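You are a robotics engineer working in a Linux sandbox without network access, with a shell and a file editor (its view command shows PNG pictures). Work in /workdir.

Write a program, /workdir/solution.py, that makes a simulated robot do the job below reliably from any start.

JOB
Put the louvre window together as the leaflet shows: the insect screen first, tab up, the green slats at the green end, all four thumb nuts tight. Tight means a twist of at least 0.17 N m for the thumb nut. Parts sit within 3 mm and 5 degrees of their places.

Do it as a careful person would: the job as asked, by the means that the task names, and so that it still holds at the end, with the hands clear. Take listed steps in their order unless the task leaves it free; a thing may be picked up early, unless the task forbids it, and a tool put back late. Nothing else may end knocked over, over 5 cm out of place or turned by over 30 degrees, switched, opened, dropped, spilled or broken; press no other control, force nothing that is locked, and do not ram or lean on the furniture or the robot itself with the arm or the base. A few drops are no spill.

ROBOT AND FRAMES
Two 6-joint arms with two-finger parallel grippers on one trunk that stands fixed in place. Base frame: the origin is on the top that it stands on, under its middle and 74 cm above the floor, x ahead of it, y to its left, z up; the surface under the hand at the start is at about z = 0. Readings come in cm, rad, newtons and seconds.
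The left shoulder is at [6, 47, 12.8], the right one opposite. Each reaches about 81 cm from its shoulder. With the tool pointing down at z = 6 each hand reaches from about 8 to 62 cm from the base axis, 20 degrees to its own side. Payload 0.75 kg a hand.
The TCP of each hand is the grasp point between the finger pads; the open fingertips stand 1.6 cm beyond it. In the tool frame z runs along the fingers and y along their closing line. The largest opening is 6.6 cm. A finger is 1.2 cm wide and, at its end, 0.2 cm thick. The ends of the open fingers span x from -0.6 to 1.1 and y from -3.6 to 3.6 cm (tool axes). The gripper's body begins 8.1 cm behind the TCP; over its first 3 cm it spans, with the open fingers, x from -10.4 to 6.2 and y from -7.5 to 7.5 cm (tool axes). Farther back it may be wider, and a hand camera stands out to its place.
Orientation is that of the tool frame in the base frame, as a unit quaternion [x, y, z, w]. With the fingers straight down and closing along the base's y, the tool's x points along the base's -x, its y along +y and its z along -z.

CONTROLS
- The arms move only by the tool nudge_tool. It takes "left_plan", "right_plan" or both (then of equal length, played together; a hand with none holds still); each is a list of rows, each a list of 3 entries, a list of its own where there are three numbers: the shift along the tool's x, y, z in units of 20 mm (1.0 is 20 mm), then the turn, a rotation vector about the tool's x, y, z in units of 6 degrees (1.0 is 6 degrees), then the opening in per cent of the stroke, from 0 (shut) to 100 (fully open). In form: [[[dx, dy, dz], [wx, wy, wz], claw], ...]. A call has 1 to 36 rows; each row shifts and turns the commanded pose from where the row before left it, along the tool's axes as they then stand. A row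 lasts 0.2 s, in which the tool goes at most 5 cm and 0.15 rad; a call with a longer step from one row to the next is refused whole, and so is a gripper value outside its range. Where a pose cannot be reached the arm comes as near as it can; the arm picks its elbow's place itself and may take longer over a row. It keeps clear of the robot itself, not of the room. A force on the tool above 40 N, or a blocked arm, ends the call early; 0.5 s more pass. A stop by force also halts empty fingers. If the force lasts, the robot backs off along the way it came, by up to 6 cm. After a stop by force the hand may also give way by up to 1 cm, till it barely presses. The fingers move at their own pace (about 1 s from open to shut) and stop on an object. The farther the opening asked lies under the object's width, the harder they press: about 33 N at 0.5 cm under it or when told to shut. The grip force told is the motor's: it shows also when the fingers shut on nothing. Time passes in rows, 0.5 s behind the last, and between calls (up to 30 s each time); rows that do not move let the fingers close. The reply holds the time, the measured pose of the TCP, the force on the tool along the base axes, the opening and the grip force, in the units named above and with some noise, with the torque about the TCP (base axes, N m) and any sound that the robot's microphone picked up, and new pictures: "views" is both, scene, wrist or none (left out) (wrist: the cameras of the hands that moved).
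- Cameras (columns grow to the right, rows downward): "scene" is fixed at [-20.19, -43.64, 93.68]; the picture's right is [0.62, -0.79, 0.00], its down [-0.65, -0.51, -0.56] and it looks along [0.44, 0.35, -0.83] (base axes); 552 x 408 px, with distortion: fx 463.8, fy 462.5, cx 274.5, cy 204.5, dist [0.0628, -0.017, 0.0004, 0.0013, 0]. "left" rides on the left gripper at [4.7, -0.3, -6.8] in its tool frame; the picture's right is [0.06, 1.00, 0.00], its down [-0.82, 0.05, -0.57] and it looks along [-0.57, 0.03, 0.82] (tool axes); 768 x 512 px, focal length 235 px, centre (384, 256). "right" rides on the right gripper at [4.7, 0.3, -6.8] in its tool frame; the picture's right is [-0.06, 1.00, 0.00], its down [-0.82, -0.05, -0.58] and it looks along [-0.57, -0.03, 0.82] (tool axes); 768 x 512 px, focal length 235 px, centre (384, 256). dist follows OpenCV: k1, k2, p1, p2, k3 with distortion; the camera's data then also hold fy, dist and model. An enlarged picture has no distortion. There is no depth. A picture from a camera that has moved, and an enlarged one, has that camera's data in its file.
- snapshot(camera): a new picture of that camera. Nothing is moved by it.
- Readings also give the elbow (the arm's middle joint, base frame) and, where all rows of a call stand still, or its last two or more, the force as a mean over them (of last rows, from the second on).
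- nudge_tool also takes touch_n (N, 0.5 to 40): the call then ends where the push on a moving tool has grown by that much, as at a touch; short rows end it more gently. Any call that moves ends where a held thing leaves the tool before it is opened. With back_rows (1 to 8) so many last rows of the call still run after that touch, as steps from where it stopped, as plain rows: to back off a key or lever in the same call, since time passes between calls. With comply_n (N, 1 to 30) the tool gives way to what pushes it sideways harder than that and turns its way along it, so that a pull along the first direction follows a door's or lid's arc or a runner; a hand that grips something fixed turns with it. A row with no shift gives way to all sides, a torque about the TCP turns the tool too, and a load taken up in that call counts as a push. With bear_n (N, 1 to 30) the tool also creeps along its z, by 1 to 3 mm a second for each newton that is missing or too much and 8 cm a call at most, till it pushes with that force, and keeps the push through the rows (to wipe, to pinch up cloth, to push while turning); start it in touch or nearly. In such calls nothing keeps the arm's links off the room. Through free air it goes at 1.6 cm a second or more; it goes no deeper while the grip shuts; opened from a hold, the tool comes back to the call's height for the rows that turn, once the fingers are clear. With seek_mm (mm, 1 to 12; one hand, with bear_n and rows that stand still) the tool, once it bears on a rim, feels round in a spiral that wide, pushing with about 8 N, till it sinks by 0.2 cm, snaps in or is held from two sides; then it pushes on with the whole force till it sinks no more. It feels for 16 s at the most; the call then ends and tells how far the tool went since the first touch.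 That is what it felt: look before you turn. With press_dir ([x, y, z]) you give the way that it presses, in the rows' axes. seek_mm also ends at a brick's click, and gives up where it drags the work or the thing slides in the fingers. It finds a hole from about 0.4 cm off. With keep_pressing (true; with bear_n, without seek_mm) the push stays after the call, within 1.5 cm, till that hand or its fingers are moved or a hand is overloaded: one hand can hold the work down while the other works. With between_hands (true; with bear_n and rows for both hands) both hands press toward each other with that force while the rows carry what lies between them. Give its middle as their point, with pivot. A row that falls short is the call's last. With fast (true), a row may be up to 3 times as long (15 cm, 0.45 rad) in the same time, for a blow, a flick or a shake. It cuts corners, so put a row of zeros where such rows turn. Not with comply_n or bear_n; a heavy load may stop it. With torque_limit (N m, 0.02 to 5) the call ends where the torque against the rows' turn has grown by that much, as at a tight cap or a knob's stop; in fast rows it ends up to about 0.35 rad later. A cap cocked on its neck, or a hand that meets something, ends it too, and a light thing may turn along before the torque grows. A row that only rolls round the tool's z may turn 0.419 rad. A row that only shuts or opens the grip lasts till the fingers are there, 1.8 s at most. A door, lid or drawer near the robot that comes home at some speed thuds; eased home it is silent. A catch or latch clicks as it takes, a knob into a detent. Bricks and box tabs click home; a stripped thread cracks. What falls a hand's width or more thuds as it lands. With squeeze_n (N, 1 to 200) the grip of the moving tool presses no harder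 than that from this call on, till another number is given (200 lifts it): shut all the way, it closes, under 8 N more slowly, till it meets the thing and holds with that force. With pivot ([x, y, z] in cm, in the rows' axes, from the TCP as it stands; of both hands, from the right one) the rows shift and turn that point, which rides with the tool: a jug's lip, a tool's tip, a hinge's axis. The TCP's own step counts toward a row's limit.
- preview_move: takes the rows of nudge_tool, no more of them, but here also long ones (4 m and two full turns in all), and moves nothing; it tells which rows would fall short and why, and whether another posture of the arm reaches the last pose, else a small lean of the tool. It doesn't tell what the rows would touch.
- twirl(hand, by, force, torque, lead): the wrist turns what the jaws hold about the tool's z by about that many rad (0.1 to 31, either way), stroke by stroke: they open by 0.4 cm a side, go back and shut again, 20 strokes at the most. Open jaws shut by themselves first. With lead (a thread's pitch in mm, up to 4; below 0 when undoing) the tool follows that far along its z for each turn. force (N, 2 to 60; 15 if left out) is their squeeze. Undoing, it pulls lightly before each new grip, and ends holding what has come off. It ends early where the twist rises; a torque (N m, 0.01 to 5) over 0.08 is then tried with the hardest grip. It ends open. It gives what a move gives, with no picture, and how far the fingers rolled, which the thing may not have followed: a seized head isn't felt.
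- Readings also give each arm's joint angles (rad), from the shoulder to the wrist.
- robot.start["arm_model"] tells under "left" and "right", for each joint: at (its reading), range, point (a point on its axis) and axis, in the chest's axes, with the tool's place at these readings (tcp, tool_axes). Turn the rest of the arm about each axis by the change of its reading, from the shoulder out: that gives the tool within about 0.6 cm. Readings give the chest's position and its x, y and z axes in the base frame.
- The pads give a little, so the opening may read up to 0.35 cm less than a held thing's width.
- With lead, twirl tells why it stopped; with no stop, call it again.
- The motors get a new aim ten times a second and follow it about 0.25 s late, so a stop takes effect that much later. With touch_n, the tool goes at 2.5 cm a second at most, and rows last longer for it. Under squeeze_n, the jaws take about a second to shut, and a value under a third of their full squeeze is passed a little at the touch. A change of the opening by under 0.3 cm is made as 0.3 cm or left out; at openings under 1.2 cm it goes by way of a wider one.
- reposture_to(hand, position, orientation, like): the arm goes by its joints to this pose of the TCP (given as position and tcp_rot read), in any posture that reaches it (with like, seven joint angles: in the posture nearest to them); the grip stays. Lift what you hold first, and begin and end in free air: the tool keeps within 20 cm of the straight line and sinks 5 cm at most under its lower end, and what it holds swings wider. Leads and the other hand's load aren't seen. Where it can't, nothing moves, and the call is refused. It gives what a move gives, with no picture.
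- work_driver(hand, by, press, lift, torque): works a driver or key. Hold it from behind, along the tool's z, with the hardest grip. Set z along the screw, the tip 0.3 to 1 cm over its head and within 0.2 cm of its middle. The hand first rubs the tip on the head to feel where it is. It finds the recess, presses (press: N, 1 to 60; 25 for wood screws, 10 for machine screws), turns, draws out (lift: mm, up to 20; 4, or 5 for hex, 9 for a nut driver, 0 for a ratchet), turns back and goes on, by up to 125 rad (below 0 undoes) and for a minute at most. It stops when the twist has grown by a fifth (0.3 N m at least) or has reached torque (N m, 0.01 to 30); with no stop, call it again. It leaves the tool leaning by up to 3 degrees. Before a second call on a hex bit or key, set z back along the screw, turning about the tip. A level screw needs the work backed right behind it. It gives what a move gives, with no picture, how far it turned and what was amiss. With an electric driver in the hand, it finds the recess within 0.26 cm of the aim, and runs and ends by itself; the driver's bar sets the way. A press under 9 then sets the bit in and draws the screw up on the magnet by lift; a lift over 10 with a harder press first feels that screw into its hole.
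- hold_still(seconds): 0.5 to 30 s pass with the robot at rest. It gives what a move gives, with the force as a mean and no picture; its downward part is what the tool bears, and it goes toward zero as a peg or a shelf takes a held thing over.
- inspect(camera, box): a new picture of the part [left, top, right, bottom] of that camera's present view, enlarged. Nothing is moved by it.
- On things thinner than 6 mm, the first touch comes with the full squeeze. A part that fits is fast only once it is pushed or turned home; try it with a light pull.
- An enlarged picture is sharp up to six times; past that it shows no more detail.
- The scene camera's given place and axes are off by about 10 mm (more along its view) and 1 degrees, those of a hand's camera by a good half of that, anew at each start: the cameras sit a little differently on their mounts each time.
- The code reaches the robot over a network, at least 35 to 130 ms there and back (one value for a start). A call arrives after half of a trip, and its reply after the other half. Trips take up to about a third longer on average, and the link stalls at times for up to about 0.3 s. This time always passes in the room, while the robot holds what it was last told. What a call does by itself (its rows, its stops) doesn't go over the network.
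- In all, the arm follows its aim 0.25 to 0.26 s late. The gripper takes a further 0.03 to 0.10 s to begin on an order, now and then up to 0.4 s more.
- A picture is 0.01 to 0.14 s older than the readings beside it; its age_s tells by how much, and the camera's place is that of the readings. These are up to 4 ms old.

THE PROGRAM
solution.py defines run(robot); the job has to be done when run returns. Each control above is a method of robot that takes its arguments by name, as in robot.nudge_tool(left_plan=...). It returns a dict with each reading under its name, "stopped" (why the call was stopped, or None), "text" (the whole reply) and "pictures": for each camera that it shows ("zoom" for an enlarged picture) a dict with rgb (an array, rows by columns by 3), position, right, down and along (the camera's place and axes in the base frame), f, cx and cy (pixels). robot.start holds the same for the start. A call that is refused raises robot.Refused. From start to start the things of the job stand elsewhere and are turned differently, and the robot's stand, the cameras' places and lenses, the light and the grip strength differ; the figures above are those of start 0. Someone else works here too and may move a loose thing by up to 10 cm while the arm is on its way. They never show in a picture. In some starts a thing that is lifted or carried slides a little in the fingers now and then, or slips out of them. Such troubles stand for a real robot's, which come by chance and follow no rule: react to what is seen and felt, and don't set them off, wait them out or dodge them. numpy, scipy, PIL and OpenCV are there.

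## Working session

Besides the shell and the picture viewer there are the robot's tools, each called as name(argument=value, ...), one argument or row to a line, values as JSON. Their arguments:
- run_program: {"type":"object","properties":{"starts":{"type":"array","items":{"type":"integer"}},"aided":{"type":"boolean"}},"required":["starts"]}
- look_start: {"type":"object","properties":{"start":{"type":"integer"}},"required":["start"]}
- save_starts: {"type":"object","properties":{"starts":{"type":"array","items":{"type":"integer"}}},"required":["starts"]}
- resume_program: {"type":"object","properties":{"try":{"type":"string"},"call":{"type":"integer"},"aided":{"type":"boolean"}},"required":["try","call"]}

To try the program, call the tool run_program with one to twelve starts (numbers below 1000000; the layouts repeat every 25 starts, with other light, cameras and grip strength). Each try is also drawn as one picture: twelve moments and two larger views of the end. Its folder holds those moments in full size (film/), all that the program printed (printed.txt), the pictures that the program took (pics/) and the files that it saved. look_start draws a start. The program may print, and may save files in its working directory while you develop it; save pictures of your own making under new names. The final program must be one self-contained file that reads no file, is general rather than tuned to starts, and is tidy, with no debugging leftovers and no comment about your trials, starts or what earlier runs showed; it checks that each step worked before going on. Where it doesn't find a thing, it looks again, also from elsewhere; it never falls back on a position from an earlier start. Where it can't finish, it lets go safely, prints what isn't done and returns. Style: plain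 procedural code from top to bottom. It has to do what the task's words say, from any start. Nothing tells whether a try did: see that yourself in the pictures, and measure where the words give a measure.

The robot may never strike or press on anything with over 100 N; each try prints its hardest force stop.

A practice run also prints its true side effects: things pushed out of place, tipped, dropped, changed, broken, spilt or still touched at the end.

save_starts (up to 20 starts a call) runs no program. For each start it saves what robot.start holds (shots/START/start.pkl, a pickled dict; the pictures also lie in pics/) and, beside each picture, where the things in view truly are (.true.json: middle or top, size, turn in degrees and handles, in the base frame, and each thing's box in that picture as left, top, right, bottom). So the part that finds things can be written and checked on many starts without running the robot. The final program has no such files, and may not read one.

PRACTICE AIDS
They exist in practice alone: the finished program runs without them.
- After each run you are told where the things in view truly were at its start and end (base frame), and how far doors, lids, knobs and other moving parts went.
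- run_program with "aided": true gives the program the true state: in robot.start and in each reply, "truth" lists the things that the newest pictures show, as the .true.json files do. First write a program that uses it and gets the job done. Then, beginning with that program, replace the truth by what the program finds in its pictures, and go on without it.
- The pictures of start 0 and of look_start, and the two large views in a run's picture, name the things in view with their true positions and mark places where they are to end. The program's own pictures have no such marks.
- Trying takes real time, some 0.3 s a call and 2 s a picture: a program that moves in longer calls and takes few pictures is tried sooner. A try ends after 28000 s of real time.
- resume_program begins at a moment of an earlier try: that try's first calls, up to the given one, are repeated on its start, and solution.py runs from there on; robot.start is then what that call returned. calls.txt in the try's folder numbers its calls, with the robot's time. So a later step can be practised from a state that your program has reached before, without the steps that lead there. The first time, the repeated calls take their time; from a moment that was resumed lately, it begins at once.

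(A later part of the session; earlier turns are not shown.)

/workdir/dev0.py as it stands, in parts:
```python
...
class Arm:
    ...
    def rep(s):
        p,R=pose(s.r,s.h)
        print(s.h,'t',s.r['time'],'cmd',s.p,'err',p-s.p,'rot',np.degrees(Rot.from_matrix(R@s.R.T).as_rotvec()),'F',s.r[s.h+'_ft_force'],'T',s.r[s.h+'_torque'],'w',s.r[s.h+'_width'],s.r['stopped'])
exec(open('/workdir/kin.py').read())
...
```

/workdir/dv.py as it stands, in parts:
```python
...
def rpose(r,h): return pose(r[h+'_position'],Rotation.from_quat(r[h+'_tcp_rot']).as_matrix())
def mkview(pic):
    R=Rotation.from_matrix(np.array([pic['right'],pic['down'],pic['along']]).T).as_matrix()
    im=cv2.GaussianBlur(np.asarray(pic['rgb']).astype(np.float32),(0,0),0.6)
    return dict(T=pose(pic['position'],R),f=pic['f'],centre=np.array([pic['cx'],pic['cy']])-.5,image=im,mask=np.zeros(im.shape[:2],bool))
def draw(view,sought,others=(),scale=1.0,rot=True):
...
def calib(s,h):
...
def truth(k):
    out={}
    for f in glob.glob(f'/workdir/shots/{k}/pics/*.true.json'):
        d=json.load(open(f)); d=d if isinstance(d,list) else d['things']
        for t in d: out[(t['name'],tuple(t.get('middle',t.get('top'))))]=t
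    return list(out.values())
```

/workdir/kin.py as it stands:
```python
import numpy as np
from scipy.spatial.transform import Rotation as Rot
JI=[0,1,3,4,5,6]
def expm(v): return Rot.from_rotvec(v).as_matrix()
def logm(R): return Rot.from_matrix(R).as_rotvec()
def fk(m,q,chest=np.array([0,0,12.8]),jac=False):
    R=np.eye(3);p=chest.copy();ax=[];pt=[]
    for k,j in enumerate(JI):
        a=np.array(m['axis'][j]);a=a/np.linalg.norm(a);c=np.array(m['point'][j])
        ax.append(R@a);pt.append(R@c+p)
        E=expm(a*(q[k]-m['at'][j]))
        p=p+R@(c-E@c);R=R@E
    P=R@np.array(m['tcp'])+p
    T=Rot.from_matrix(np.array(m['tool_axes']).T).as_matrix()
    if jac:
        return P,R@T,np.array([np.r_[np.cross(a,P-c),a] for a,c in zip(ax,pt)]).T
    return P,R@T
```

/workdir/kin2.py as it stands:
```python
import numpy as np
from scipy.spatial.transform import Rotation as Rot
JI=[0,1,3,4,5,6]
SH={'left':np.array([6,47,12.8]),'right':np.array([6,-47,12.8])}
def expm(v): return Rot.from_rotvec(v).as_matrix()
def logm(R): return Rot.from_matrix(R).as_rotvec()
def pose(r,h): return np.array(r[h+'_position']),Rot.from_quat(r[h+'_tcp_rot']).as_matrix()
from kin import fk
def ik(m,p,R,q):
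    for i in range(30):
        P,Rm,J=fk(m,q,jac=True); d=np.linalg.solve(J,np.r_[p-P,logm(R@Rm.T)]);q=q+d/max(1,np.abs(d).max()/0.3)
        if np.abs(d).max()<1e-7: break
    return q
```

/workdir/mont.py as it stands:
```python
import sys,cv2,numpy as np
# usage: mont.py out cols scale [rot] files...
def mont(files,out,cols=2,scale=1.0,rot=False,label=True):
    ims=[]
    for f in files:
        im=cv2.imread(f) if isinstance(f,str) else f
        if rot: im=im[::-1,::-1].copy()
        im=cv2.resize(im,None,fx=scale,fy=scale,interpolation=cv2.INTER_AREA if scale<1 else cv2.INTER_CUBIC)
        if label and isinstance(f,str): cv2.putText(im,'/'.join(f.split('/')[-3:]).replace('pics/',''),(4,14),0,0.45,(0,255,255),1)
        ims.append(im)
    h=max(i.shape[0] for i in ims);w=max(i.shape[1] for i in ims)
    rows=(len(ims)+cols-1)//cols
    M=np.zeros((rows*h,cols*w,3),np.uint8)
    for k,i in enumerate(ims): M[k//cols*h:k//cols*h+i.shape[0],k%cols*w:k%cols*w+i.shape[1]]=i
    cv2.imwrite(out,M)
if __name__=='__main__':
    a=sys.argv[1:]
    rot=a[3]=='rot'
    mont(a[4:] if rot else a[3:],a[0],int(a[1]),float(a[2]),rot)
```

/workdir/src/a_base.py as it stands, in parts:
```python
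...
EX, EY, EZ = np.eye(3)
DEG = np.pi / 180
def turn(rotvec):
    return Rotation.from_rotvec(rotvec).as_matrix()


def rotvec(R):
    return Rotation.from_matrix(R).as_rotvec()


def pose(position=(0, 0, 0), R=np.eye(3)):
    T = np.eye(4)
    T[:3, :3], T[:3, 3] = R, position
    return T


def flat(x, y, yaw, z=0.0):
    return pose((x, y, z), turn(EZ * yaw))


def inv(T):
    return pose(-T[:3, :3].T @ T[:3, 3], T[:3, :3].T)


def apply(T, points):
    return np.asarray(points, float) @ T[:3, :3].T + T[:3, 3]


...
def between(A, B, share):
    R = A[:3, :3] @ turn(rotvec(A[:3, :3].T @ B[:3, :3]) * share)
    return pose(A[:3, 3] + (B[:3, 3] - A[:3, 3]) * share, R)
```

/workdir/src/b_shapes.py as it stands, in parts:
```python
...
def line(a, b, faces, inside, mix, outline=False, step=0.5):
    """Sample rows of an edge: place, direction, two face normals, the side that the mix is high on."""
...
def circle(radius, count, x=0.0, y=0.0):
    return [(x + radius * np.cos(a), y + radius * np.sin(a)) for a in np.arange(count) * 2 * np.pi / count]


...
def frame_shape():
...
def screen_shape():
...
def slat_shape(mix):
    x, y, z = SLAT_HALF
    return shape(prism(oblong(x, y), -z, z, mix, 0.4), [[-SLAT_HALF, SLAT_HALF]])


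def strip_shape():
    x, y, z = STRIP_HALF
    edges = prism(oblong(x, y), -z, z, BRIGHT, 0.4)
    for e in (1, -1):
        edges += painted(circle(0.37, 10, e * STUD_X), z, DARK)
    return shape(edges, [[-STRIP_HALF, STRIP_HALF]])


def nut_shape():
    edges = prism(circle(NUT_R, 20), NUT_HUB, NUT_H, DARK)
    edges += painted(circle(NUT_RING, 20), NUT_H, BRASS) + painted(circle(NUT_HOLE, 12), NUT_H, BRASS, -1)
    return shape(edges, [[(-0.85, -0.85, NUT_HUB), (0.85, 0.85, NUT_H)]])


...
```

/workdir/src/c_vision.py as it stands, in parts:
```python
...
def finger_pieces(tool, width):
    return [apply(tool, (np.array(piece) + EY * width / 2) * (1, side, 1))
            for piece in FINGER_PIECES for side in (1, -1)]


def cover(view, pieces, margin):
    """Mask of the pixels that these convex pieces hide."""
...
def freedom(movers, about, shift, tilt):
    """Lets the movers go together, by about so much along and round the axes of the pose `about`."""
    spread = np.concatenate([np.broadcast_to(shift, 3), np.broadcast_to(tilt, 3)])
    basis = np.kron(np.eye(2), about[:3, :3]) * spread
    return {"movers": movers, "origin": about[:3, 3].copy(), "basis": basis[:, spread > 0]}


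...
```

```bash
cd /workdir && sed -i "s/out\[(t\['name'\],tuple(t.get('middle',t.get('top'))))\]=t/out[(t['name'],tuple(t['centre']))]=t/" dv.py && cat >> dv.py <<'E'
SH=dict(frame=frame_shape(),screen=screen_shape(),green=slat_shape(GREEN),white=slat_shape(BRIGHT),strip=strip_shape(),nut=nut_shape())
def true_things(ts):
    out=[]
    for t in ts:
        c=t['centre'];y=t['yaw']*DEG;n=t['name']
        if n=='louvre frame': out.append(dict(kind='frame',T=flat(c[0],c[1],y+np.pi/2)))
        if n=='insect screen': out.append(dict(kind='screen',T=flat(c[0],c[1],y+np.pi/2,t['foot_top_z'][0])))
        if n.endswith(' slat'): out.append(dict(kind=n.split()[0],T=flat(c[0],c[1],y,c[2])))
        if n=='cover strip': out.append(dict(kind='strip',T=flat(c[0],c[1],y+np.pi/2,c[2])))
        if n=='thumb nut': out.append(dict(kind='nut',T=flat(c[0],c[1],y,t['foot_top_z'][0])))
        if n=='slat board': out.append(dict(kind='board',T=flat(c[0],c[1],y),shape=dict(edges=None,boxes=np.array([[(-9.7,-12.2,0),(9.7,12.2,1.8)]]))))
    for t in out:
        if 'shape' not in t: t['shape']=SH[t['kind']]
    return out
E
cat > t_shapes.py <<'E'
from dv import *
log=pickle.load(open('runs/009_start0/log.pkl','rb'))
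names='004 005 006 007 008 009 011 012 013 014 015 018 019 020 023 024 025 028 029 030 031 033 037 038 039 040 042 044 045 046 047 049 050 052 053'.split()
s0=pickle.load(open('shots/0/start.pkl','rb'))
D={h:calib(s0,h) for h in ('left','right')}
things=true_things(truth(0));ims=[];last=None;V={}
for n,r in zip(names,log):
    cam=list(r['pictures'])[0]
    if cam!='zoom': last=(cam,r)
    h=last[0]
    if h=='scene': continue
    v=mkview(r['pictures'][cam]);tool=rpose(last[1],h)
    base=mkview(last[1]['pictures'][h])['T']
    M=base@D[h]@inv(base); v['T']=M@v['T']
    v['mask']=cover(v,finger_pieces(tool,last[1][h+'_width']),int(5*v['f']/235))
    T0=v['T'].copy()
    sought=[t for t in things if t['kind']!='board' and t['kind']!='nut']
    q=fit([v],sought,[freedom([v],tool,.6,1.5*DEG)],[t for t in things if t['kind']=='board'],reach=int(20*(v['f']/235)**.7))
    E=v['T']@inv(T0)
    print(n,h,round(v['f']),'tool',tool[:3,3],'err',apply(E,tool[:3,3])-tool[:3,3],rotvec(E[:3,:3])/DEG,[(t['kind'][:2],round(a,2),b) for t,(a,b) in zip(sought,q) if b>30][:4])
    cv2.imwrite(f'v/s{n}.png',draw(v,[t for t in things if t['kind']!='board'],[t for t in things if t['kind']=='board']));V[n]=v
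pickle.dump(V,open('/tmp/V.pkl','wb'))
E
python3 t_shapes.py | sed 's/np.float64//g'; python3 mont.py v/a.png 2 1 v/s{004,005,011,025,028,029}.png
```

```text
004 right 235 tool [ 32.99 -11.81  17.07] err [ 0.05 -0.08  0.13] [-0.26 -0.79 -1.29] [('fr', (0.72), 559), ('sc', (0.61), 64), ('wh', (0.82), 53), ('wh', (0.73), 62)]
005 right 586 tool [ 32.99 -11.81  17.07] err [-0.12 -0.19  0.27] [-0.3  -0.94 -1.56] [('fr', (0.58), 297), ('wh', (0.84), 52), ('wh', (0.8), 60), ('wh', (0.85), 60)]
006 right 235 tool [32.92 -2.09  9.95] err [-0.11  0.01  0.17] [-0.06 -0.15 -1.28] [('fr', (0.71), 196), ('wh', (0.75), 60), ('wh', (0.75), 60), ('wh', (0.87), 59)]
007 right 938 tool [32.92 -2.09  9.95] err [-0.07 -0.03  0.19] [ 0.14 -0.2  -0.98] [('fr', (0.54), 120)]
008 right 469 tool [32.92 -2.09  9.95] err [-0.17 -0.13  0.32] [-0.31 -0.35 -1.35] [('fr', (0.54), 156), ('wh', (0.8), 55), ('wh', (0.78), 55), ('wh', (0.68), 54)]
009 right 235 tool [24.97 -1.33 11.08] err [-0.08 -0.08  0.27] [ 0.23 -0.38 -1.37] [('fr', (0.69), 225), ('wh', (0.74), 66), ('wh', (0.85), 63), ('wh', (0.85), 63)]
011 right 702 tool [24.97 -1.33 11.08] err [-0.05 -0.17  0.47] [-0.36 -0.53 -1.08] [('fr', (0.6), 151)]
012 right 235 tool [39.73 -3.08 12.47] err [-0.15 -0.11  0.28] [-0.25 -0.77 -1.65] [('fr', (0.72), 236), ('wh', (0.86), 37), ('wh', (0.74), 62), ('wh', (0.83), 61)]
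013 right 702 tool [39.73 -3.08 12.47] err [-0.14 -0.17  0.42] [-0.6  -0.78 -1.56] [('fr', (0.53), 165), ('wh', (0.83), 44), ('gr', (0.72), 44)]
014 right 235 tool [33.   -9.95 10.99] err [ 0.07 -0.04  0.19] [-0.32 -0.59 -1.05] [('fr', (0.73), 476), ('sc', (0.42), 31), ('wh', (0.81), 48), ('wh', (0.71), 59)]
015 right 704 tool [33.   -9.95 10.99] err [0.03 0.09 0.13] [-2.13 -1.24 -1.01] [('fr', (0.58), 87)]
018 right 235 tool [24.11 -5.24 20.48] err [ 0.04 -0.02  0.33] [ 0.44 -0.18 -1.45] [('fr', (0.69), 664), ('sc', (0.71), 130), ('wh', (0.56), 36), ('wh', (0.72), 66)]
019 right 235 tool [ 17.12 -12.88   7.5 ] err [-0.13  0.16  0.37] [ 1.21  0.08 -0.81] [('fr', (0.59), 390), ('sc', (0.61), 78), ('st', (0.71), 50)]
020 right 585 tool [ 17.12 -12.88   7.5 ] err [-0.06  0.12  0.38] [ 1.    0.17 -0.55] [('fr', (0.58), 287), ('sc', (0.47), 49)]
023 right 235 tool [ 37.82 -12.1   12.47] err [-0.05  0.09  0.19] [ 0.03 -0.12 -1.31] [('fr', (0.56), 349), ('sc', (0.49), 132), ('st', (0.81), 76), ('st', (0.72), 45)]
024 right 702 tool [ 37.82 -12.1   12.47] err [0.07 0.13 0.31] [-0.17  0.61 -1.07] [('fr', (0.71), 122)]
025 right 235 tool [28.11 -7.22 20.39] err [0.02 0.02 0.18] [-0.61 -0.13 -1.48] [('fr', (0.68), 576), ('sc', (0.71), 85), ('wh', (0.61), 47), ('wh', (0.75), 56)]
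028 right 235 tool [ 27.99 -26.94  12.72] err [0.01 0.02 0.11] [-0.22 -0.23 -1.16] [('fr', (0.49), 129), ('sc', (0.75), 202), ('st', (0.76), 87), ('st', (0.92), 92)]
029 right 704 tool [ 27.99 -26.94  12.72] err [-0.05 -0.01  0.14] [-0.01 -0.35 -1.24] [('sc', (0.72), 135)]
030 right 235 tool [ 32.7  -42.99  16.07] err [-0.04 -0.17  0.05] [-1.05  0.06 -0.98] [('sc', (0.58), 171), ('st', (0.91), 172), ('st', (0.96), 172)]
031 right 235 tool [ 33.05 -43.91  11.72] err [-0.09 -0.22  0.07] [-1.19 -0.48 -1.13] [('fr', (0.62), 607), ('sc', (0.78), 174), ('wh', (0.72), 64), ('wh', (0.88), 54)]
033 right 702 tool [ 33.05 -43.91  11.72] err [-0.18 -0.25  0.12] [-1.12 -0.79 -0.98] [('st', (0.88), 47), ('st', (0.86), 50)]
037 left 235 tool [30.08 23.82 15.6 ] err [ 0.32 -1.2   0.05] [1.97 2.73 0.68] [('fr', (0.15), 589), ('sc', (0.11), 53), ('wh', (0.43), 39), ('wh', (0.71), 56)]
038 left 235 tool [30.07 30.89 10.68] err [0.23 0.95 0.07] [2.41 2.99 1.23] [('fr', (0.58), 591), ('wh', (0.82), 66), ('wh', (0.73), 66), ('wh', (0.72), 34)]
039 left 704 tool [30.07 30.89 10.68] err [0.26 1.06 0.05] [2.   2.72 0.9 ] []
040 left 235 tool [33.08  0.1  16.23] err [ 0.69 -0.4   0.09] [1.28 1.37 1.54] [('fr', (0.17), 505), ('sc', (0.16), 148), ('st', (0.14), 172), ('st', (0.48), 172)]
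042 left 586 tool [33.08  0.1  16.23] err [-0.79  0.06 -0.45] [-0.45 -2.72  0.83] [('fr', (0.07), 245), ('sc', (0.16), 135), ('st', (0.35), 172), ('st', (0.11), 33)]
049 left 235 tool [29.94  9.75 18.77] err [ 0.51 -0.67  0.26] [1.94 1.91 1.17] [('fr', (0.13), 406), ('sc', (0.12), 131), ('wh', (0.44), 35), ('gr', (0.53), 34)]
050 left 235 tool [29.97  9.78 18.8 ] err [ 0.51 -0.67  0.24] [1.95 1.92 0.92] [('fr', (0.12), 321), ('sc', (0.08), 88), ('wh', (0.52), 35), ('gr', (0.57), 34)]
052 left 235 tool [29.95  9.8  18.83] err [ 0.45 -1.19  0.22] [2.18 1.83 0.78] [('fr', (0.14), 245), ('wh', (0.57), 34), ('gr', (0.62), 33)]
053 left 235 tool [29.97  9.78 18.85] err [ 0.52 -0.69  0.22] [1.95 1.89 1.16] [('fr', (0.13), 524), ('sc', (0.14), 135), ('wh', (0.46), 35), ('gr', (0.52), 34)]
```

View /workdir/v/a.png

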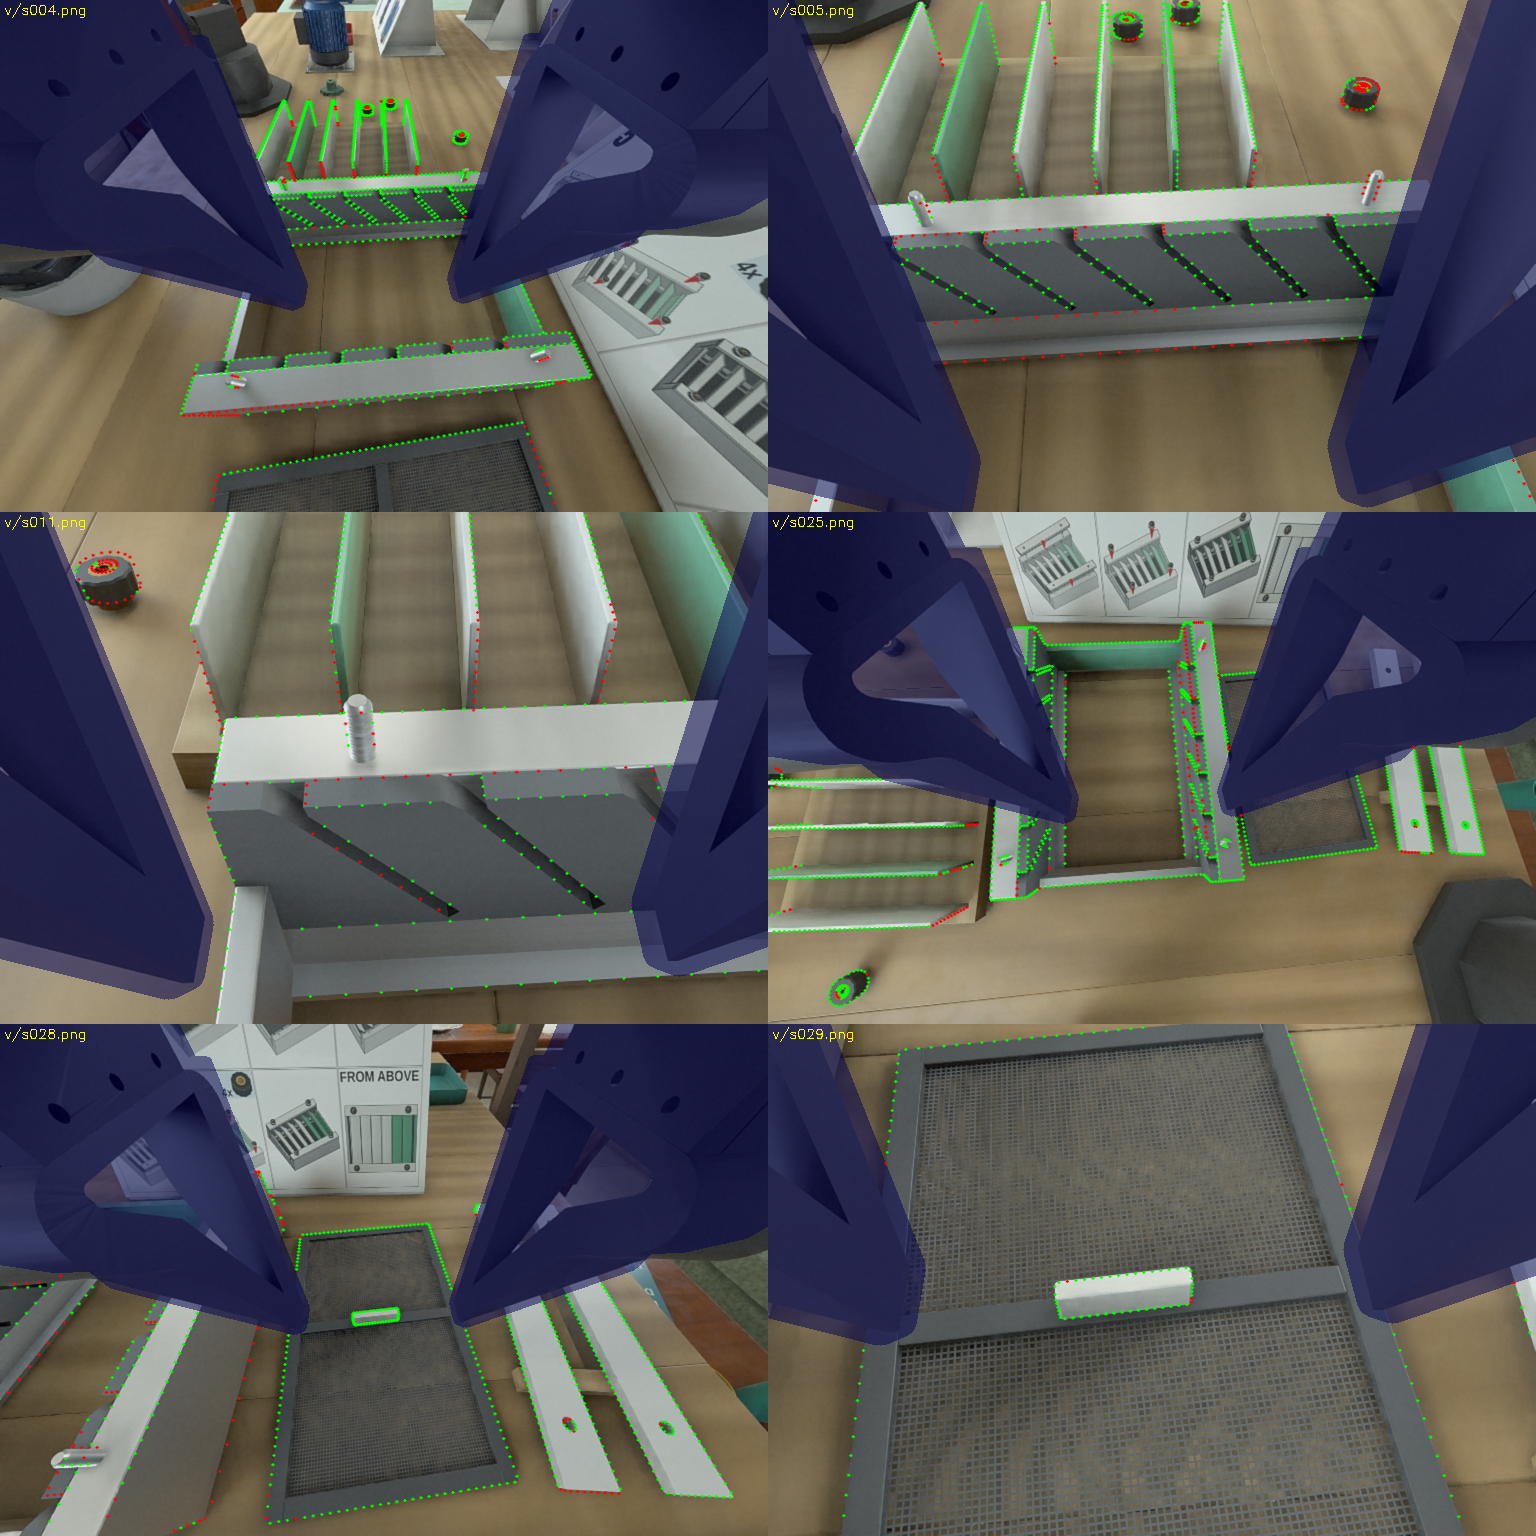

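```bash
cd /workdir && cat > t_off.py <<'E'
from dv import *
from kin import fk,JI
from scipy.optimize import least_squares
log=pickle.load(open('runs/009_start0/log.pkl','rb'))
names='004 005 006 007 008 009 011 012 013 014 015 018 019 020 023 024 025 028 029 030 031 033 037 038 039 040 042 044 045 046 047 049 050 052 053'.split()
s0=pickle.load(open('shots/0/start.pkl','rb'))
D={h:calib(s0,h) for h in ('left','right')}
things=true_things(truth(0));obs={'left':[],'right':[]}
for n,r in list(zip(names,log))+[('s',dict(s0,pictures={'left':s0['pictures']['left']})),('s',dict(s0,pictures={'right':s0['pictures']['right']}))]:
    h=list(r['pictures'])[0]
    if h in('zoom','scene') or n in('050','052','049'): continue
    v=mkview(r['pictures'][h]);tool=rpose(r,h)
    v['T']=v['T']@D[h]
    v['mask']=cover(v,finger_pieces(tool,r[h+'_width']),5)
    T0=v['T'].copy()
    sought=[t for t in things if t['kind']!='board' and t['kind']!='nut']
    best=None
    for k in range(1 if h=='right' else 12):
        rng=np.random.default_rng(k)
        v['T']=tool@pose(rng.normal(size=3)*.4*(k>0),turn(rng.normal(size=3)*2*DEG*(k>0)))@inv(tool)@T0
        q=fit([v],sought,[freedom([v],tool,.8,2.5*DEG)],[t for t in things if t['kind']=='board'],reach=30)
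        q=fit([v],sought,[freedom([v],tool,.8,2.5*DEG)],[t for t in things if t['kind']=='board'],reach=6)
        sc=sum(a*b for a,b in q)/sum(b for a,b in q)
        if best is None or sc>best[0]: best=(sc,v['T'].copy())
    E=best[1]@inv(T0)
    qq=np.array(r[h+'_joint angles'])[JI]
    print(n,h,round(best[0],2),qq,'err',apply(E,tool[:3,3])-tool[:3,3],rotvec(E[:3,:3])/DEG,'tool axes',rotvec(tool[:3,:3].T@E[:3,:3]@tool[:3,:3])/DEG)
    obs[h].append((qq,tool,E@tool))
pickle.dump(obs,open('/tmp/obs.pkl','wb'))
for h in obs:
    m=s0['arm_model'][h]
    def res(x,per=False):
        o=[]
        for q,tool,true in obs[h]:
            P,R,J=fk(m,q,jac=True);tw=J@x[:6]
            pred=flat(x[12],x[13],x[14])@pose(tool[:3,3]+tw[:3],turn(tw[3:])@tool[:3,:3])@pose(x[6:9],turn(x[9:12]))
            o.append(np.r_[true[:3,3]-pred[:3,3],rotvec(true[:3,:3]@pred[:3,:3].T)/DEG])
        if per: return np.array(o)
        return np.r_[(np.array(o)/[.1,.1,.1,.3,.3,.3]).ravel(),x[:6]/(2*DEG),x[6:9]/.1,x[9:12]/(.5*DEG),x[12:14]/.3,x[14]/(.5*DEG)]
    x=least_squares(res,np.zeros(15)).x
    print(h,x[:6]/DEG,x[6:9],x[9:12]/DEG,x[12:14],x[14]/DEG);print(res(x,True))
E
python3 t_off.py
```

```text
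004 right 0.72 [ 0.92  0.31  1.34 -0.    1.51 -0.65] err [ 0.05 -0.08  0.13] [-0.26 -0.8  -1.29] tool axes [0.78 0.23 1.31]
006 right 0.77 [ 0.98  0.46  1.37  0.16  1.08 -0.65] err [-0.11  0.01  0.17] [-0.06 -0.15 -1.29] tool axes [0.49 0.07 1.2 ]
009 right 0.76 [ 1.17  0.47  1.3   0.03  1.31 -0.41] err [-0.08 -0.07  0.27] [ 0.24 -0.39 -1.38] tool axes [ 0.48 -0.24  1.35]
012 right 0.76 [ 0.88  0.64  0.98  0.11  1.39 -0.71] err [-0.16 -0.11  0.28] [-0.25 -0.79 -1.66] tool axes [1.07 0.26 1.49]
014 right 0.71 [ 0.94  0.4   1.41  0.01  1.35 -0.63] err [ 0.07 -0.04  0.19] [-0.32 -0.59 -1.05] tool axes [0.57 0.3  1.07]
018 right 0.73 [ 1.16  0.33  1.2  -0.    1.61  1.16] err [ 0.04 -0.02  0.33] [ 0.44 -0.19 -1.45] tool axes [-0.43 -0.19  1.45]
019 right 0.6 [ 1.4   0.11  2.   -0.31  1.04  1.57] err [-0.13  0.16  0.37] [ 1.21  0.09 -0.81] tool axes [-0.95  0.11  1.1 ]
023 right 0.59 [0.83 0.42 1.33 0.   1.39 0.83] err [-0.05  0.09  0.19] [ 0.03 -0.11 -1.31] tool axes [-0.02 -0.12  1.31]
025 right 0.72 [0.92 0.52 0.95 0.36 1.91 0.99] err [0.02 0.02 0.18] [-0.61 -0.13 -1.48] tool axes [-0.06 -0.13  1.6 ]
028 right 0.72 [ 0.73 -0.15  2.08  0.01  1.19  0.73] err [0.01 0.02 0.11] [-0.22 -0.23 -1.16] tool axes [ 0.23 -0.25  1.16]
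030 right 0.79 [ 0.11 -0.1   1.93  0.05  1.56  0.1 ] err [-0.04 -0.17  0.05] [-1.05  0.06 -0.98] tool axes [0.77 0.04 1.22]
031 right 0.69 [ 0.1  -0.2   2.17  0.02  1.18 -1.47] err [-0.09 -0.23  0.07] [-1.19 -0.48 -1.13] tool axes [0.5  1.18 1.14]
037 left 0.7 [ 0.77 -0.04  1.86 -0.    1.34 -0.81] err [0.4  1.06 0.02] [2.89 2.64 1.2 ] tool axes [ 2.66  2.87 -1.19]
038 left 0.65 [ 0.59 -0.13  2.14  0.    1.15 -0.99] err [0.23 0.96 0.08] [2.41 3.   1.23] tool axes [ 3.01  2.39 -1.24]
040 left 0.77 [ 1.05  0.73  0.66 -0.    1.74 -0.53] err [ 0.78  1.33 -0.01] [3.59 1.92 1.24] tool axes [ 1.92  3.59 -1.23]
053 left 0.79 [ 1.    0.3   1.29 -0.01  1.56 -0.57] err [0.67 1.27 0.02] [3.54 1.97 1.25] tool axes [ 2.01  3.52 -1.24]
s left 0.72 [0.7  0.09 1.42 0.   1.65 0.7 ] err [0.24 0.84 0.05] [2.38 3.28 1.16] tool axes [-2.37  3.29 -1.16]
s right 0.74 [0.93 0.45 0.9  0.   1.81 0.93] err [ 0.07 -0.    0.23] [ 0.16 -0.19 -1.68] tool axes [-0.18 -0.17  1.68]
left [-1.25  0.26 -0.34  0.04  3.71  0.69] [ 0.1  -0.03 -0.02] [ 0.    0.4  -0.04] [0.38 0.07] -0.7698941528863389
[[ 0.03  0.   -0.05 -0.04  0.02 -0.02]
 [ 0.04  0.06  0.01 -0.01 -0.04  0.03]
 [-0.01 -0.    0.04  0.04  0.08  0.03]
 [-0.01  0.03 -0.    0.07  0.    0.03]
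 [-0.01 -0.08  0.02  0.05  0.09 -0.06]]
right [ 0.21 -0.29  0.11 -0.54 -0.42  1.43] [ 0.02  0.07 -0.04] [-0.02  0.5   0.1 ] [-0.03 -0.06] -0.07374786193664822
[[ 0.09 -0.   -0.08  0.11 -0.    0.06]
 [-0.05  0.07 -0.08  0.23  0.2  -0.02]
 [-0.02 -0.05  0.03  0.39  0.21 -0.07]
 [-0.11 -0.06  0.02  0.12 -0.27 -0.26]
 [ 0.11  0.02 -0.03  0.03  0.2   0.21]
 [ 0.05 -0.05  0.11  0.07  0.04 -0.03]
 [-0.07  0.03  0.17  0.28  0.11  0.15]
 [-0.06  0.07 -0.04 -0.09  0.18 -0.01]
 [ 0.04 -0.    0.04 -0.14  0.14 -0.01]
 [-0.01  0.05 -0.03 -0.28  0.03  0.03]
 [-0.02 -0.04 -0.04 -0.22  0.2   0.24]
 [-0.03 -0.03 -0.06 -0.23  0.14  0.06]
 [ 0.09 -0.01  0.01 -0.01  0.12 -0.16]]
```

```bash
cd /workdir && cat > solution.py <<'E'
import sys;sys.path.insert(0,'/workdir')
exec(open('/workdir/src/a_base.py').read())
import pickle
from kin import fk,JI
from kin2 import ik
np.set_printoptions(precision=2,suppress=True,linewidth=200)
DOWN=np.diag([-1.,1,-1])
def rpose(r,h): return pose(r[h+'_position'],Rotation.from_quat(r[h+'_tcp_rot']).as_matrix())
def run(robot):
    H=['left','right'];m=robot.start['arm_model'];r=robot.start
    rng=np.random.default_rng(0);rec=[]
    P={'left':[pose((30,0,22),turn(EX*-.6)@turn(EZ*np.pi/2*0)@DOWN),pose((30,20,18),turn(EZ*-1.57)@DOWN),pose((20,35,15),DOWN)],
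       'right':[pose((30,-35,18),DOWN),pose((30,-20,18),turn(EZ*1.57)@DOWN),pose((25,-8,20),DOWN)]}
    for k in range(3):
        C={};Q={}
        for h in H[::-1] if k<2 else H:
            T=P[h][k]
            r=robot.reposture_to(hand=h,position=list(T[:3,3]),orientation=list(Rotation.from_matrix(T[:3,:3]).as_quat()),like=r[h+'_joint angles'])
            q=np.array(r[h+'_joint angles'])[JI];Q[h]=ik(m[h],T[:3,3],T[:3,:3],q);C[h]=T
            print(h,r['time'],(q-Q[h])*1000,rpose(r,h)[:3,3]-T[:3,3],r['text'][:150] if k==0 else '')
        Q0=dict(Q)
        for i in range(80):
            plan={};n=int(rng.choice([1,2,4]))
            for h in H:
                size=rng.choice([.006,.015,.03,.05])*np.array([1,1.5,1,1,1,1])
                q1=Q0[h]+rng.uniform(-1,1,6)*size
                rows=[]
                nn=n+0
                for j in range(nn):
                    T=pose(*fk(m[h],Q[h]+(q1-Q[h])*(j+1)/nn));d=inv(C[h])@T
                    rows.append([list(d[:3,3]/2),list(rotvec(d[:3,:3])/DEG/6),100]);C[h]=T
                plan[h+'_plan']=rows;Q[h]=q1
            try: r=robot.nudge_tool(**plan,fast=False)
            except robot.Refused as e:
                r=robot.nudge_tool(**{a:[x for row in b for x in split(row)] for a,b in plan.items()})
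                n*=3
            r2=robot.hold_still(seconds=0.5) if i%2 else r
            for h in H: rec.append(dict(h=h,k=k,n=n,cmd=Q[h],q=np.array(r[h+'_joint angles'])[JI],q2=np.array(r2[h+'_joint angles'])[JI],p=r[h+'_position'],F=r[h+'_ft_force'],t=r['time'],stopped=r['stopped']))
    pickle.dump((rec,m),open('rec.pkl','wb'))
def split(row):
    D=pose(np.array(row[0])*2,turn(np.array(row[1])*6*DEG));out=[];C=np.eye(4)
    for j in range(3):
        T=between(np.eye(4),D,(j+1)/3);d=inv(C)@T;C=T
        out.append([list(d[:3,3]/2),list(rotvec(d[:3,:3])/DEG/6),100])
    return out
E
```

```text
(no output)
```

run_program(
  starts=[0,1],
  aided=true,
)

```text
start 0: the program ran to its end; ended at 407 s after 368 calls; force stops 0; side effects: none; picture: runs/010_start0/film.png
truly, at the start (base frame, cm): louvre frame middle [33.8, -4.6, 4.4], turned -90.0 degrees; insect screen middle [32.8, -26.6, 1.0], turned -87.0 degrees; white slat middle [19.1, 20.6, 3.3], turned -93.0 degrees; white slat middle [27.5, 20.2, 3.3], turned -93.0 degrees; white slat middle [31.7, 20.0, 3.3], turned -93.0 degrees; white slat middle [40.1, 19.6, 3.3], turned -93.0 degrees; green slat middle [23.3, 20.4, 3.3], turned -93.0 degrees; green slat middle [35.9, 19.8, 3.3], turned -93.0 degrees; cover strip middle [33.5, -40.0, 1.6], turned -96.0 degrees; cover strip middle [32.9, -46.2, 1.6], turned -96.0 degrees; thumb nut middle [11.8, 23.3, 0.8], turned -134.0 degrees; thumb nut middle [38.9, 38.7, 0.8], turned -74.0 degrees; thumb nut middle [33.8, 36.3, 0.8], turned -80.0 degrees; thumb nut middle [50.6, 24.6, 0.8], turned -155.0 degrees; slat board middle [29.6, 20.1, 0.9], turned -93.0 degrees; leaflet middle [62.9, -14.0, 13.3], turned -93.0 degrees
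truly, at the end (base frame, cm): louvre frame middle [33.8, -4.6, 4.4], turned -90.0 degrees; insect screen middle [32.8, -26.6, 1.0], turned -87.0 degrees; white slat middle [19.1, 20.6, 3.3], turned -93.0 degrees; white slat middle [27.5, 20.2, 3.3], turned -93.0 degrees; white slat middle [31.7, 20.0, 3.3], turned -93.0 degrees; white slat middle [40.1, 19.6, 3.3], turned -93.0 degrees; green slat middle [23.3, 20.4, 3.3], turned -93.0 degrees; green slat middle [35.9, 19.8, 3.3], turned -93.0 degrees; cover strip middle [33.5, -40.0, 1.6], turned -96.0 degrees; cover strip middle [32.9, -46.2, 1.6], turned -96.0 degrees; thumb nut middle [11.8, 23.3, 0.8], turned -134.0 degrees; thumb nut middle [38.9, 38.7, 0.8], turned -74.0 degrees; thumb nut middle [33.8, 36.3, 0.8], turned -80.0 degrees; thumb nut middle [50.6, 24.6, 0.8], turned -155.0 degrees; corroded impeller middle [26.0, 48.0, 1.2], turned -70.0 degrees; slat board middle [29.6, 20.1, 0.9], turned -93.0 degrees
right 2.0 [ 4.33 28.78 -3.92  1.53  5.79  6.31] [ 0.04  0.22 -0.66] time: 2.0
left_position: [35.36, 22.37, 24.13]
left_tcp_rot: [0.0, 1.0, 0.003, -0.004]
left_ft_force: [-1.7, 1.4, -1.7]
left_torque: [-0.05, -0.08, 0.
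left 3.5 [-2.91  0.97 12.06 -6.78  6.92 -1.91] [ 0.03  0.4  -0.64] time: 3.5
left_position: [30.03, 0.4, 21.36]
left_tcp_rot: [-0.001, 0.958, -0.286, -0.002]
left_ft_force: [-2.1, 3.2, -0.6]
left_torque: [0.07, 0.04, 
right 140.1 [-3.52 -1.45 15.95 -1.61 -6.75 10.33] [-0.08 -0.29 -0.44] 
left 142.0 [ 3.72 37.79 -1.55  0.54 -5.64  7.41] [ 0.08 -0.37 -1.31] 
left 276.6 [ 0.77 20.74 -3.48  1.47  4.33 -7.34] [ 0.02 -0.04 -0.31] 
right 278.8 [-3.33  2.73 15.64 -0.79 -3.38 -8.41] [ 0.04 -0.29 -0.56]

start 1: the program ran to its end; ended at 395 s after 368 calls; force stops 0; side effects: none; picture: runs/010_start1/film.png
truly, at the start (base frame, cm): louvre frame middle [33.7, -9.2, 4.4], turned -89.0 degrees; insect screen middle [34.5, -31.8, 1.0], turned -81.0 degrees; white slat middle [23.2, 14.4, 3.3], turned -86.0 degrees; white slat middle [31.6, 15.1, 3.3], turned -86.0 degrees; white slat middle [35.8, 15.4, 3.3], turned -86.0 degrees; white slat middle [44.2, 16.0, 3.3], turned -86.0 degrees; green slat middle [27.4, 14.8, 3.3], turned -86.0 degrees; green slat middle [40.0, 15.7, 3.3], turned -86.0 degrees; cover strip middle [31.5, -46.7, 1.6], turned -93.0 degrees; cover strip middle [31.1, -52.9, 1.6], turned -93.0 degrees; thumb nut middle [13.2, 24.4, 0.8], turned 21.0 degrees; thumb nut middle [19.7, 30.6, 0.8], turned -66.0 degrees; thumb nut middle [35.1, 35.7, 0.8], turned -108.0 degrees; thumb nut middle [35.1, 30.8, 0.8], turned -73.0 degrees; slat board middle [33.7, 15.2, 0.9], turned -86.0 degrees; corroded impeller middle [26.0, 43.0, 1.2], turned -70.0 degrees
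truly, at the end (base frame, cm): louvre frame middle [33.7, -9.2, 4.4], turned -89.0 degrees; insect screen middle [34.5, -31.8, 1.0], turned -81.0 degrees; white slat middle [23.2, 14.4, 3.3], turned -86.0 degrees; white slat middle [31.6, 15.1, 3.3], turned -86.0 degrees; white slat middle [35.8, 15.4, 3.3], turned -86.0 degrees; white slat middle [44.2, 16.0, 3.3], turned -86.0 degrees; green slat middle [27.4, 14.8, 3.3], turned -86.0 degrees; green slat middle [40.0, 15.7, 3.3], turned -86.0 degrees; cover strip middle [31.5, -46.7, 1.6], turned -93.0 degrees; cover strip middle [31.1, -52.9, 1.6], turned -93.0 degrees; thumb nut middle [13.2, 24.4, 0.8], turned 21.0 degrees; thumb nut middle [19.7, 30.6, 0.8], turned -66.0 degrees; thumb nut middle [35.1, 35.7, 0.8], turned -108.0 degrees; thumb nut middle [35.1, 30.8, 0.8], turned -73.0 degrees; corroded impeller middle [26.0, 43.0, 1.2], turned -70.0 degrees; cover nut middle [19.6, 62.0, 16.7], turned -90.0 degrees
right 1.9 [ 4.39 26.97 -2.06  1.59  5.74  5.16] [ 0.02  0.14 -0.65] time: 1.9
left_position: [32.55, 14.0, 24.06]
left_tcp_rot: [0.001, 1.0, 0.005, -0.003]
left_ft_force: [0.0, 0.7, -0.6]
left_torque: [-0.09, -0.03, -0
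left 3.4 [-3.12  4.38 -5.26 -4.7  14.26  1.11] [ 0.12  0.19 -0.21] time: 3.4
left_position: [30.12, 0.19, 21.79]
left_tcp_rot: [-0.001, 0.957, -0.289, -0.002]
left_ft_force: [0.7, -0.4, 1.0]
left_torque: [0.1, 0.04, -
right 135.7 [-3.4  -1.22 15.73 -1.5  -3.74  7.23] [-0.13 -0.31 -0.42] 
left 137.7 [ 5.79 39.49 -4.92  0.61  0.42  5.64] [ 0.05 -0.35 -1.26] 
left 269.5 [ 3.67 20.85 -3.31 -2.47  2.45 -5.28] [ 0.04 -0.08 -0.28] 
right 271.6 [-3.27  4.92  8.44  1.25  1.65 -8.55] [ 0.06 -0.24 -0.52]
```

```bash
cd /workdir && python3 -c "import matplotlib; print(matplotlib.__version__)"; cat > t.py <<'E'
import pickle,numpy as np,cv2
np.set_printoptions(precision=1,suppress=True,linewidth=200)
W=300;Hh=230
cv=np.full((Hh*6,W*6,3),255,np.uint8)
row=0
for st in (0,):
  rec,m=pickle.load(open(f'runs/010_start{st}/rec.pkl','rb'))
  for h in ('left','right'):
    for k in range(3):
        R=[r for r in rec if r['h']==h and r['k']==k]
        c=np.array([r['cmd'] for r in R])*1e3;q=np.array([r['q'] for r in R])*1e3;q2=np.array([r['q2'] for r in R])*1e3
        n=np.array([r['n'] for r in R])
        print(h,k,'creep rms',np.sqrt(((q2-q)[1::2]**2).mean(0)),np.abs(q2-q).max(0))
        for j in range(6):
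            x=c[1:,j]-q2[:-1,j];y=q[1:,j]-c[1:,j];mid=np.median(y)
            o=np.array([j*W+W//2,row*Hh+Hh//2]);sx=1.6;sy=4 if j==1 else 7
            for t in range(-20,21,5): cv2.line(cv,(j*W+5,int(o[1]-t*sy)),(j*W+W-5,int(o[1]-t*sy)),(200,200,200) if t else (0,0,0)) if abs(t*sy)<Hh/2 else 0
            mid=round(mid)
            for a,b,nn in zip(x,y,n[1:]): cv2.circle(cv,(int(o[0]+(a+mid)*sx),int(o[1]-(b-mid)*sy)),2,{1:(0,0,255),2:(0,160,0),4:(255,0,0)}.get(nn,(0,0,0)),-1)
            cv2.putText(cv,f'{h}{k} j{j} mid{mid}',(j*W+5,row*Hh+15),0,.5,(0,0,0))
        row+=1
cv2.imwrite('v/a.png',cv)
E
python3 t.py
```

```text
left 0 creep rms [0.6 1.2 1.9 1.6 1.1 1.3] [3. 2. 5. 5. 4. 5.]
left 1 creep rms [1.2 2.1 1.3 1.1 1.4 1. ] [2. 7. 4. 3. 6. 3.]
left 2 creep rms [2.  1.3 1.4 1.5 1.6 1.9] [7. 4. 4. 7. 5. 9.]
right 0 creep rms [1.3 1.6 1.6 1.2 1.2 0.7] [4. 6. 4. 4. 3. 2.]
right 1 creep rms [0.9 1.  1.6 1.1 1.2 1. ] [2. 2. 4. 4. 4. 5.]
right 2 creep rms [1.1 1.2 1.9 1.  1.1 0.9] [3. 3. 5. 3. 3. 2.]Traceback (most recent call last):
  File "<string>", line 1, in <module>
    import matplotlib; print(matplotlib.__version__)
    ^^^^^^^^^^^^^^^^^
ModuleNotFoundError: No module named 'matplotlib'
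```

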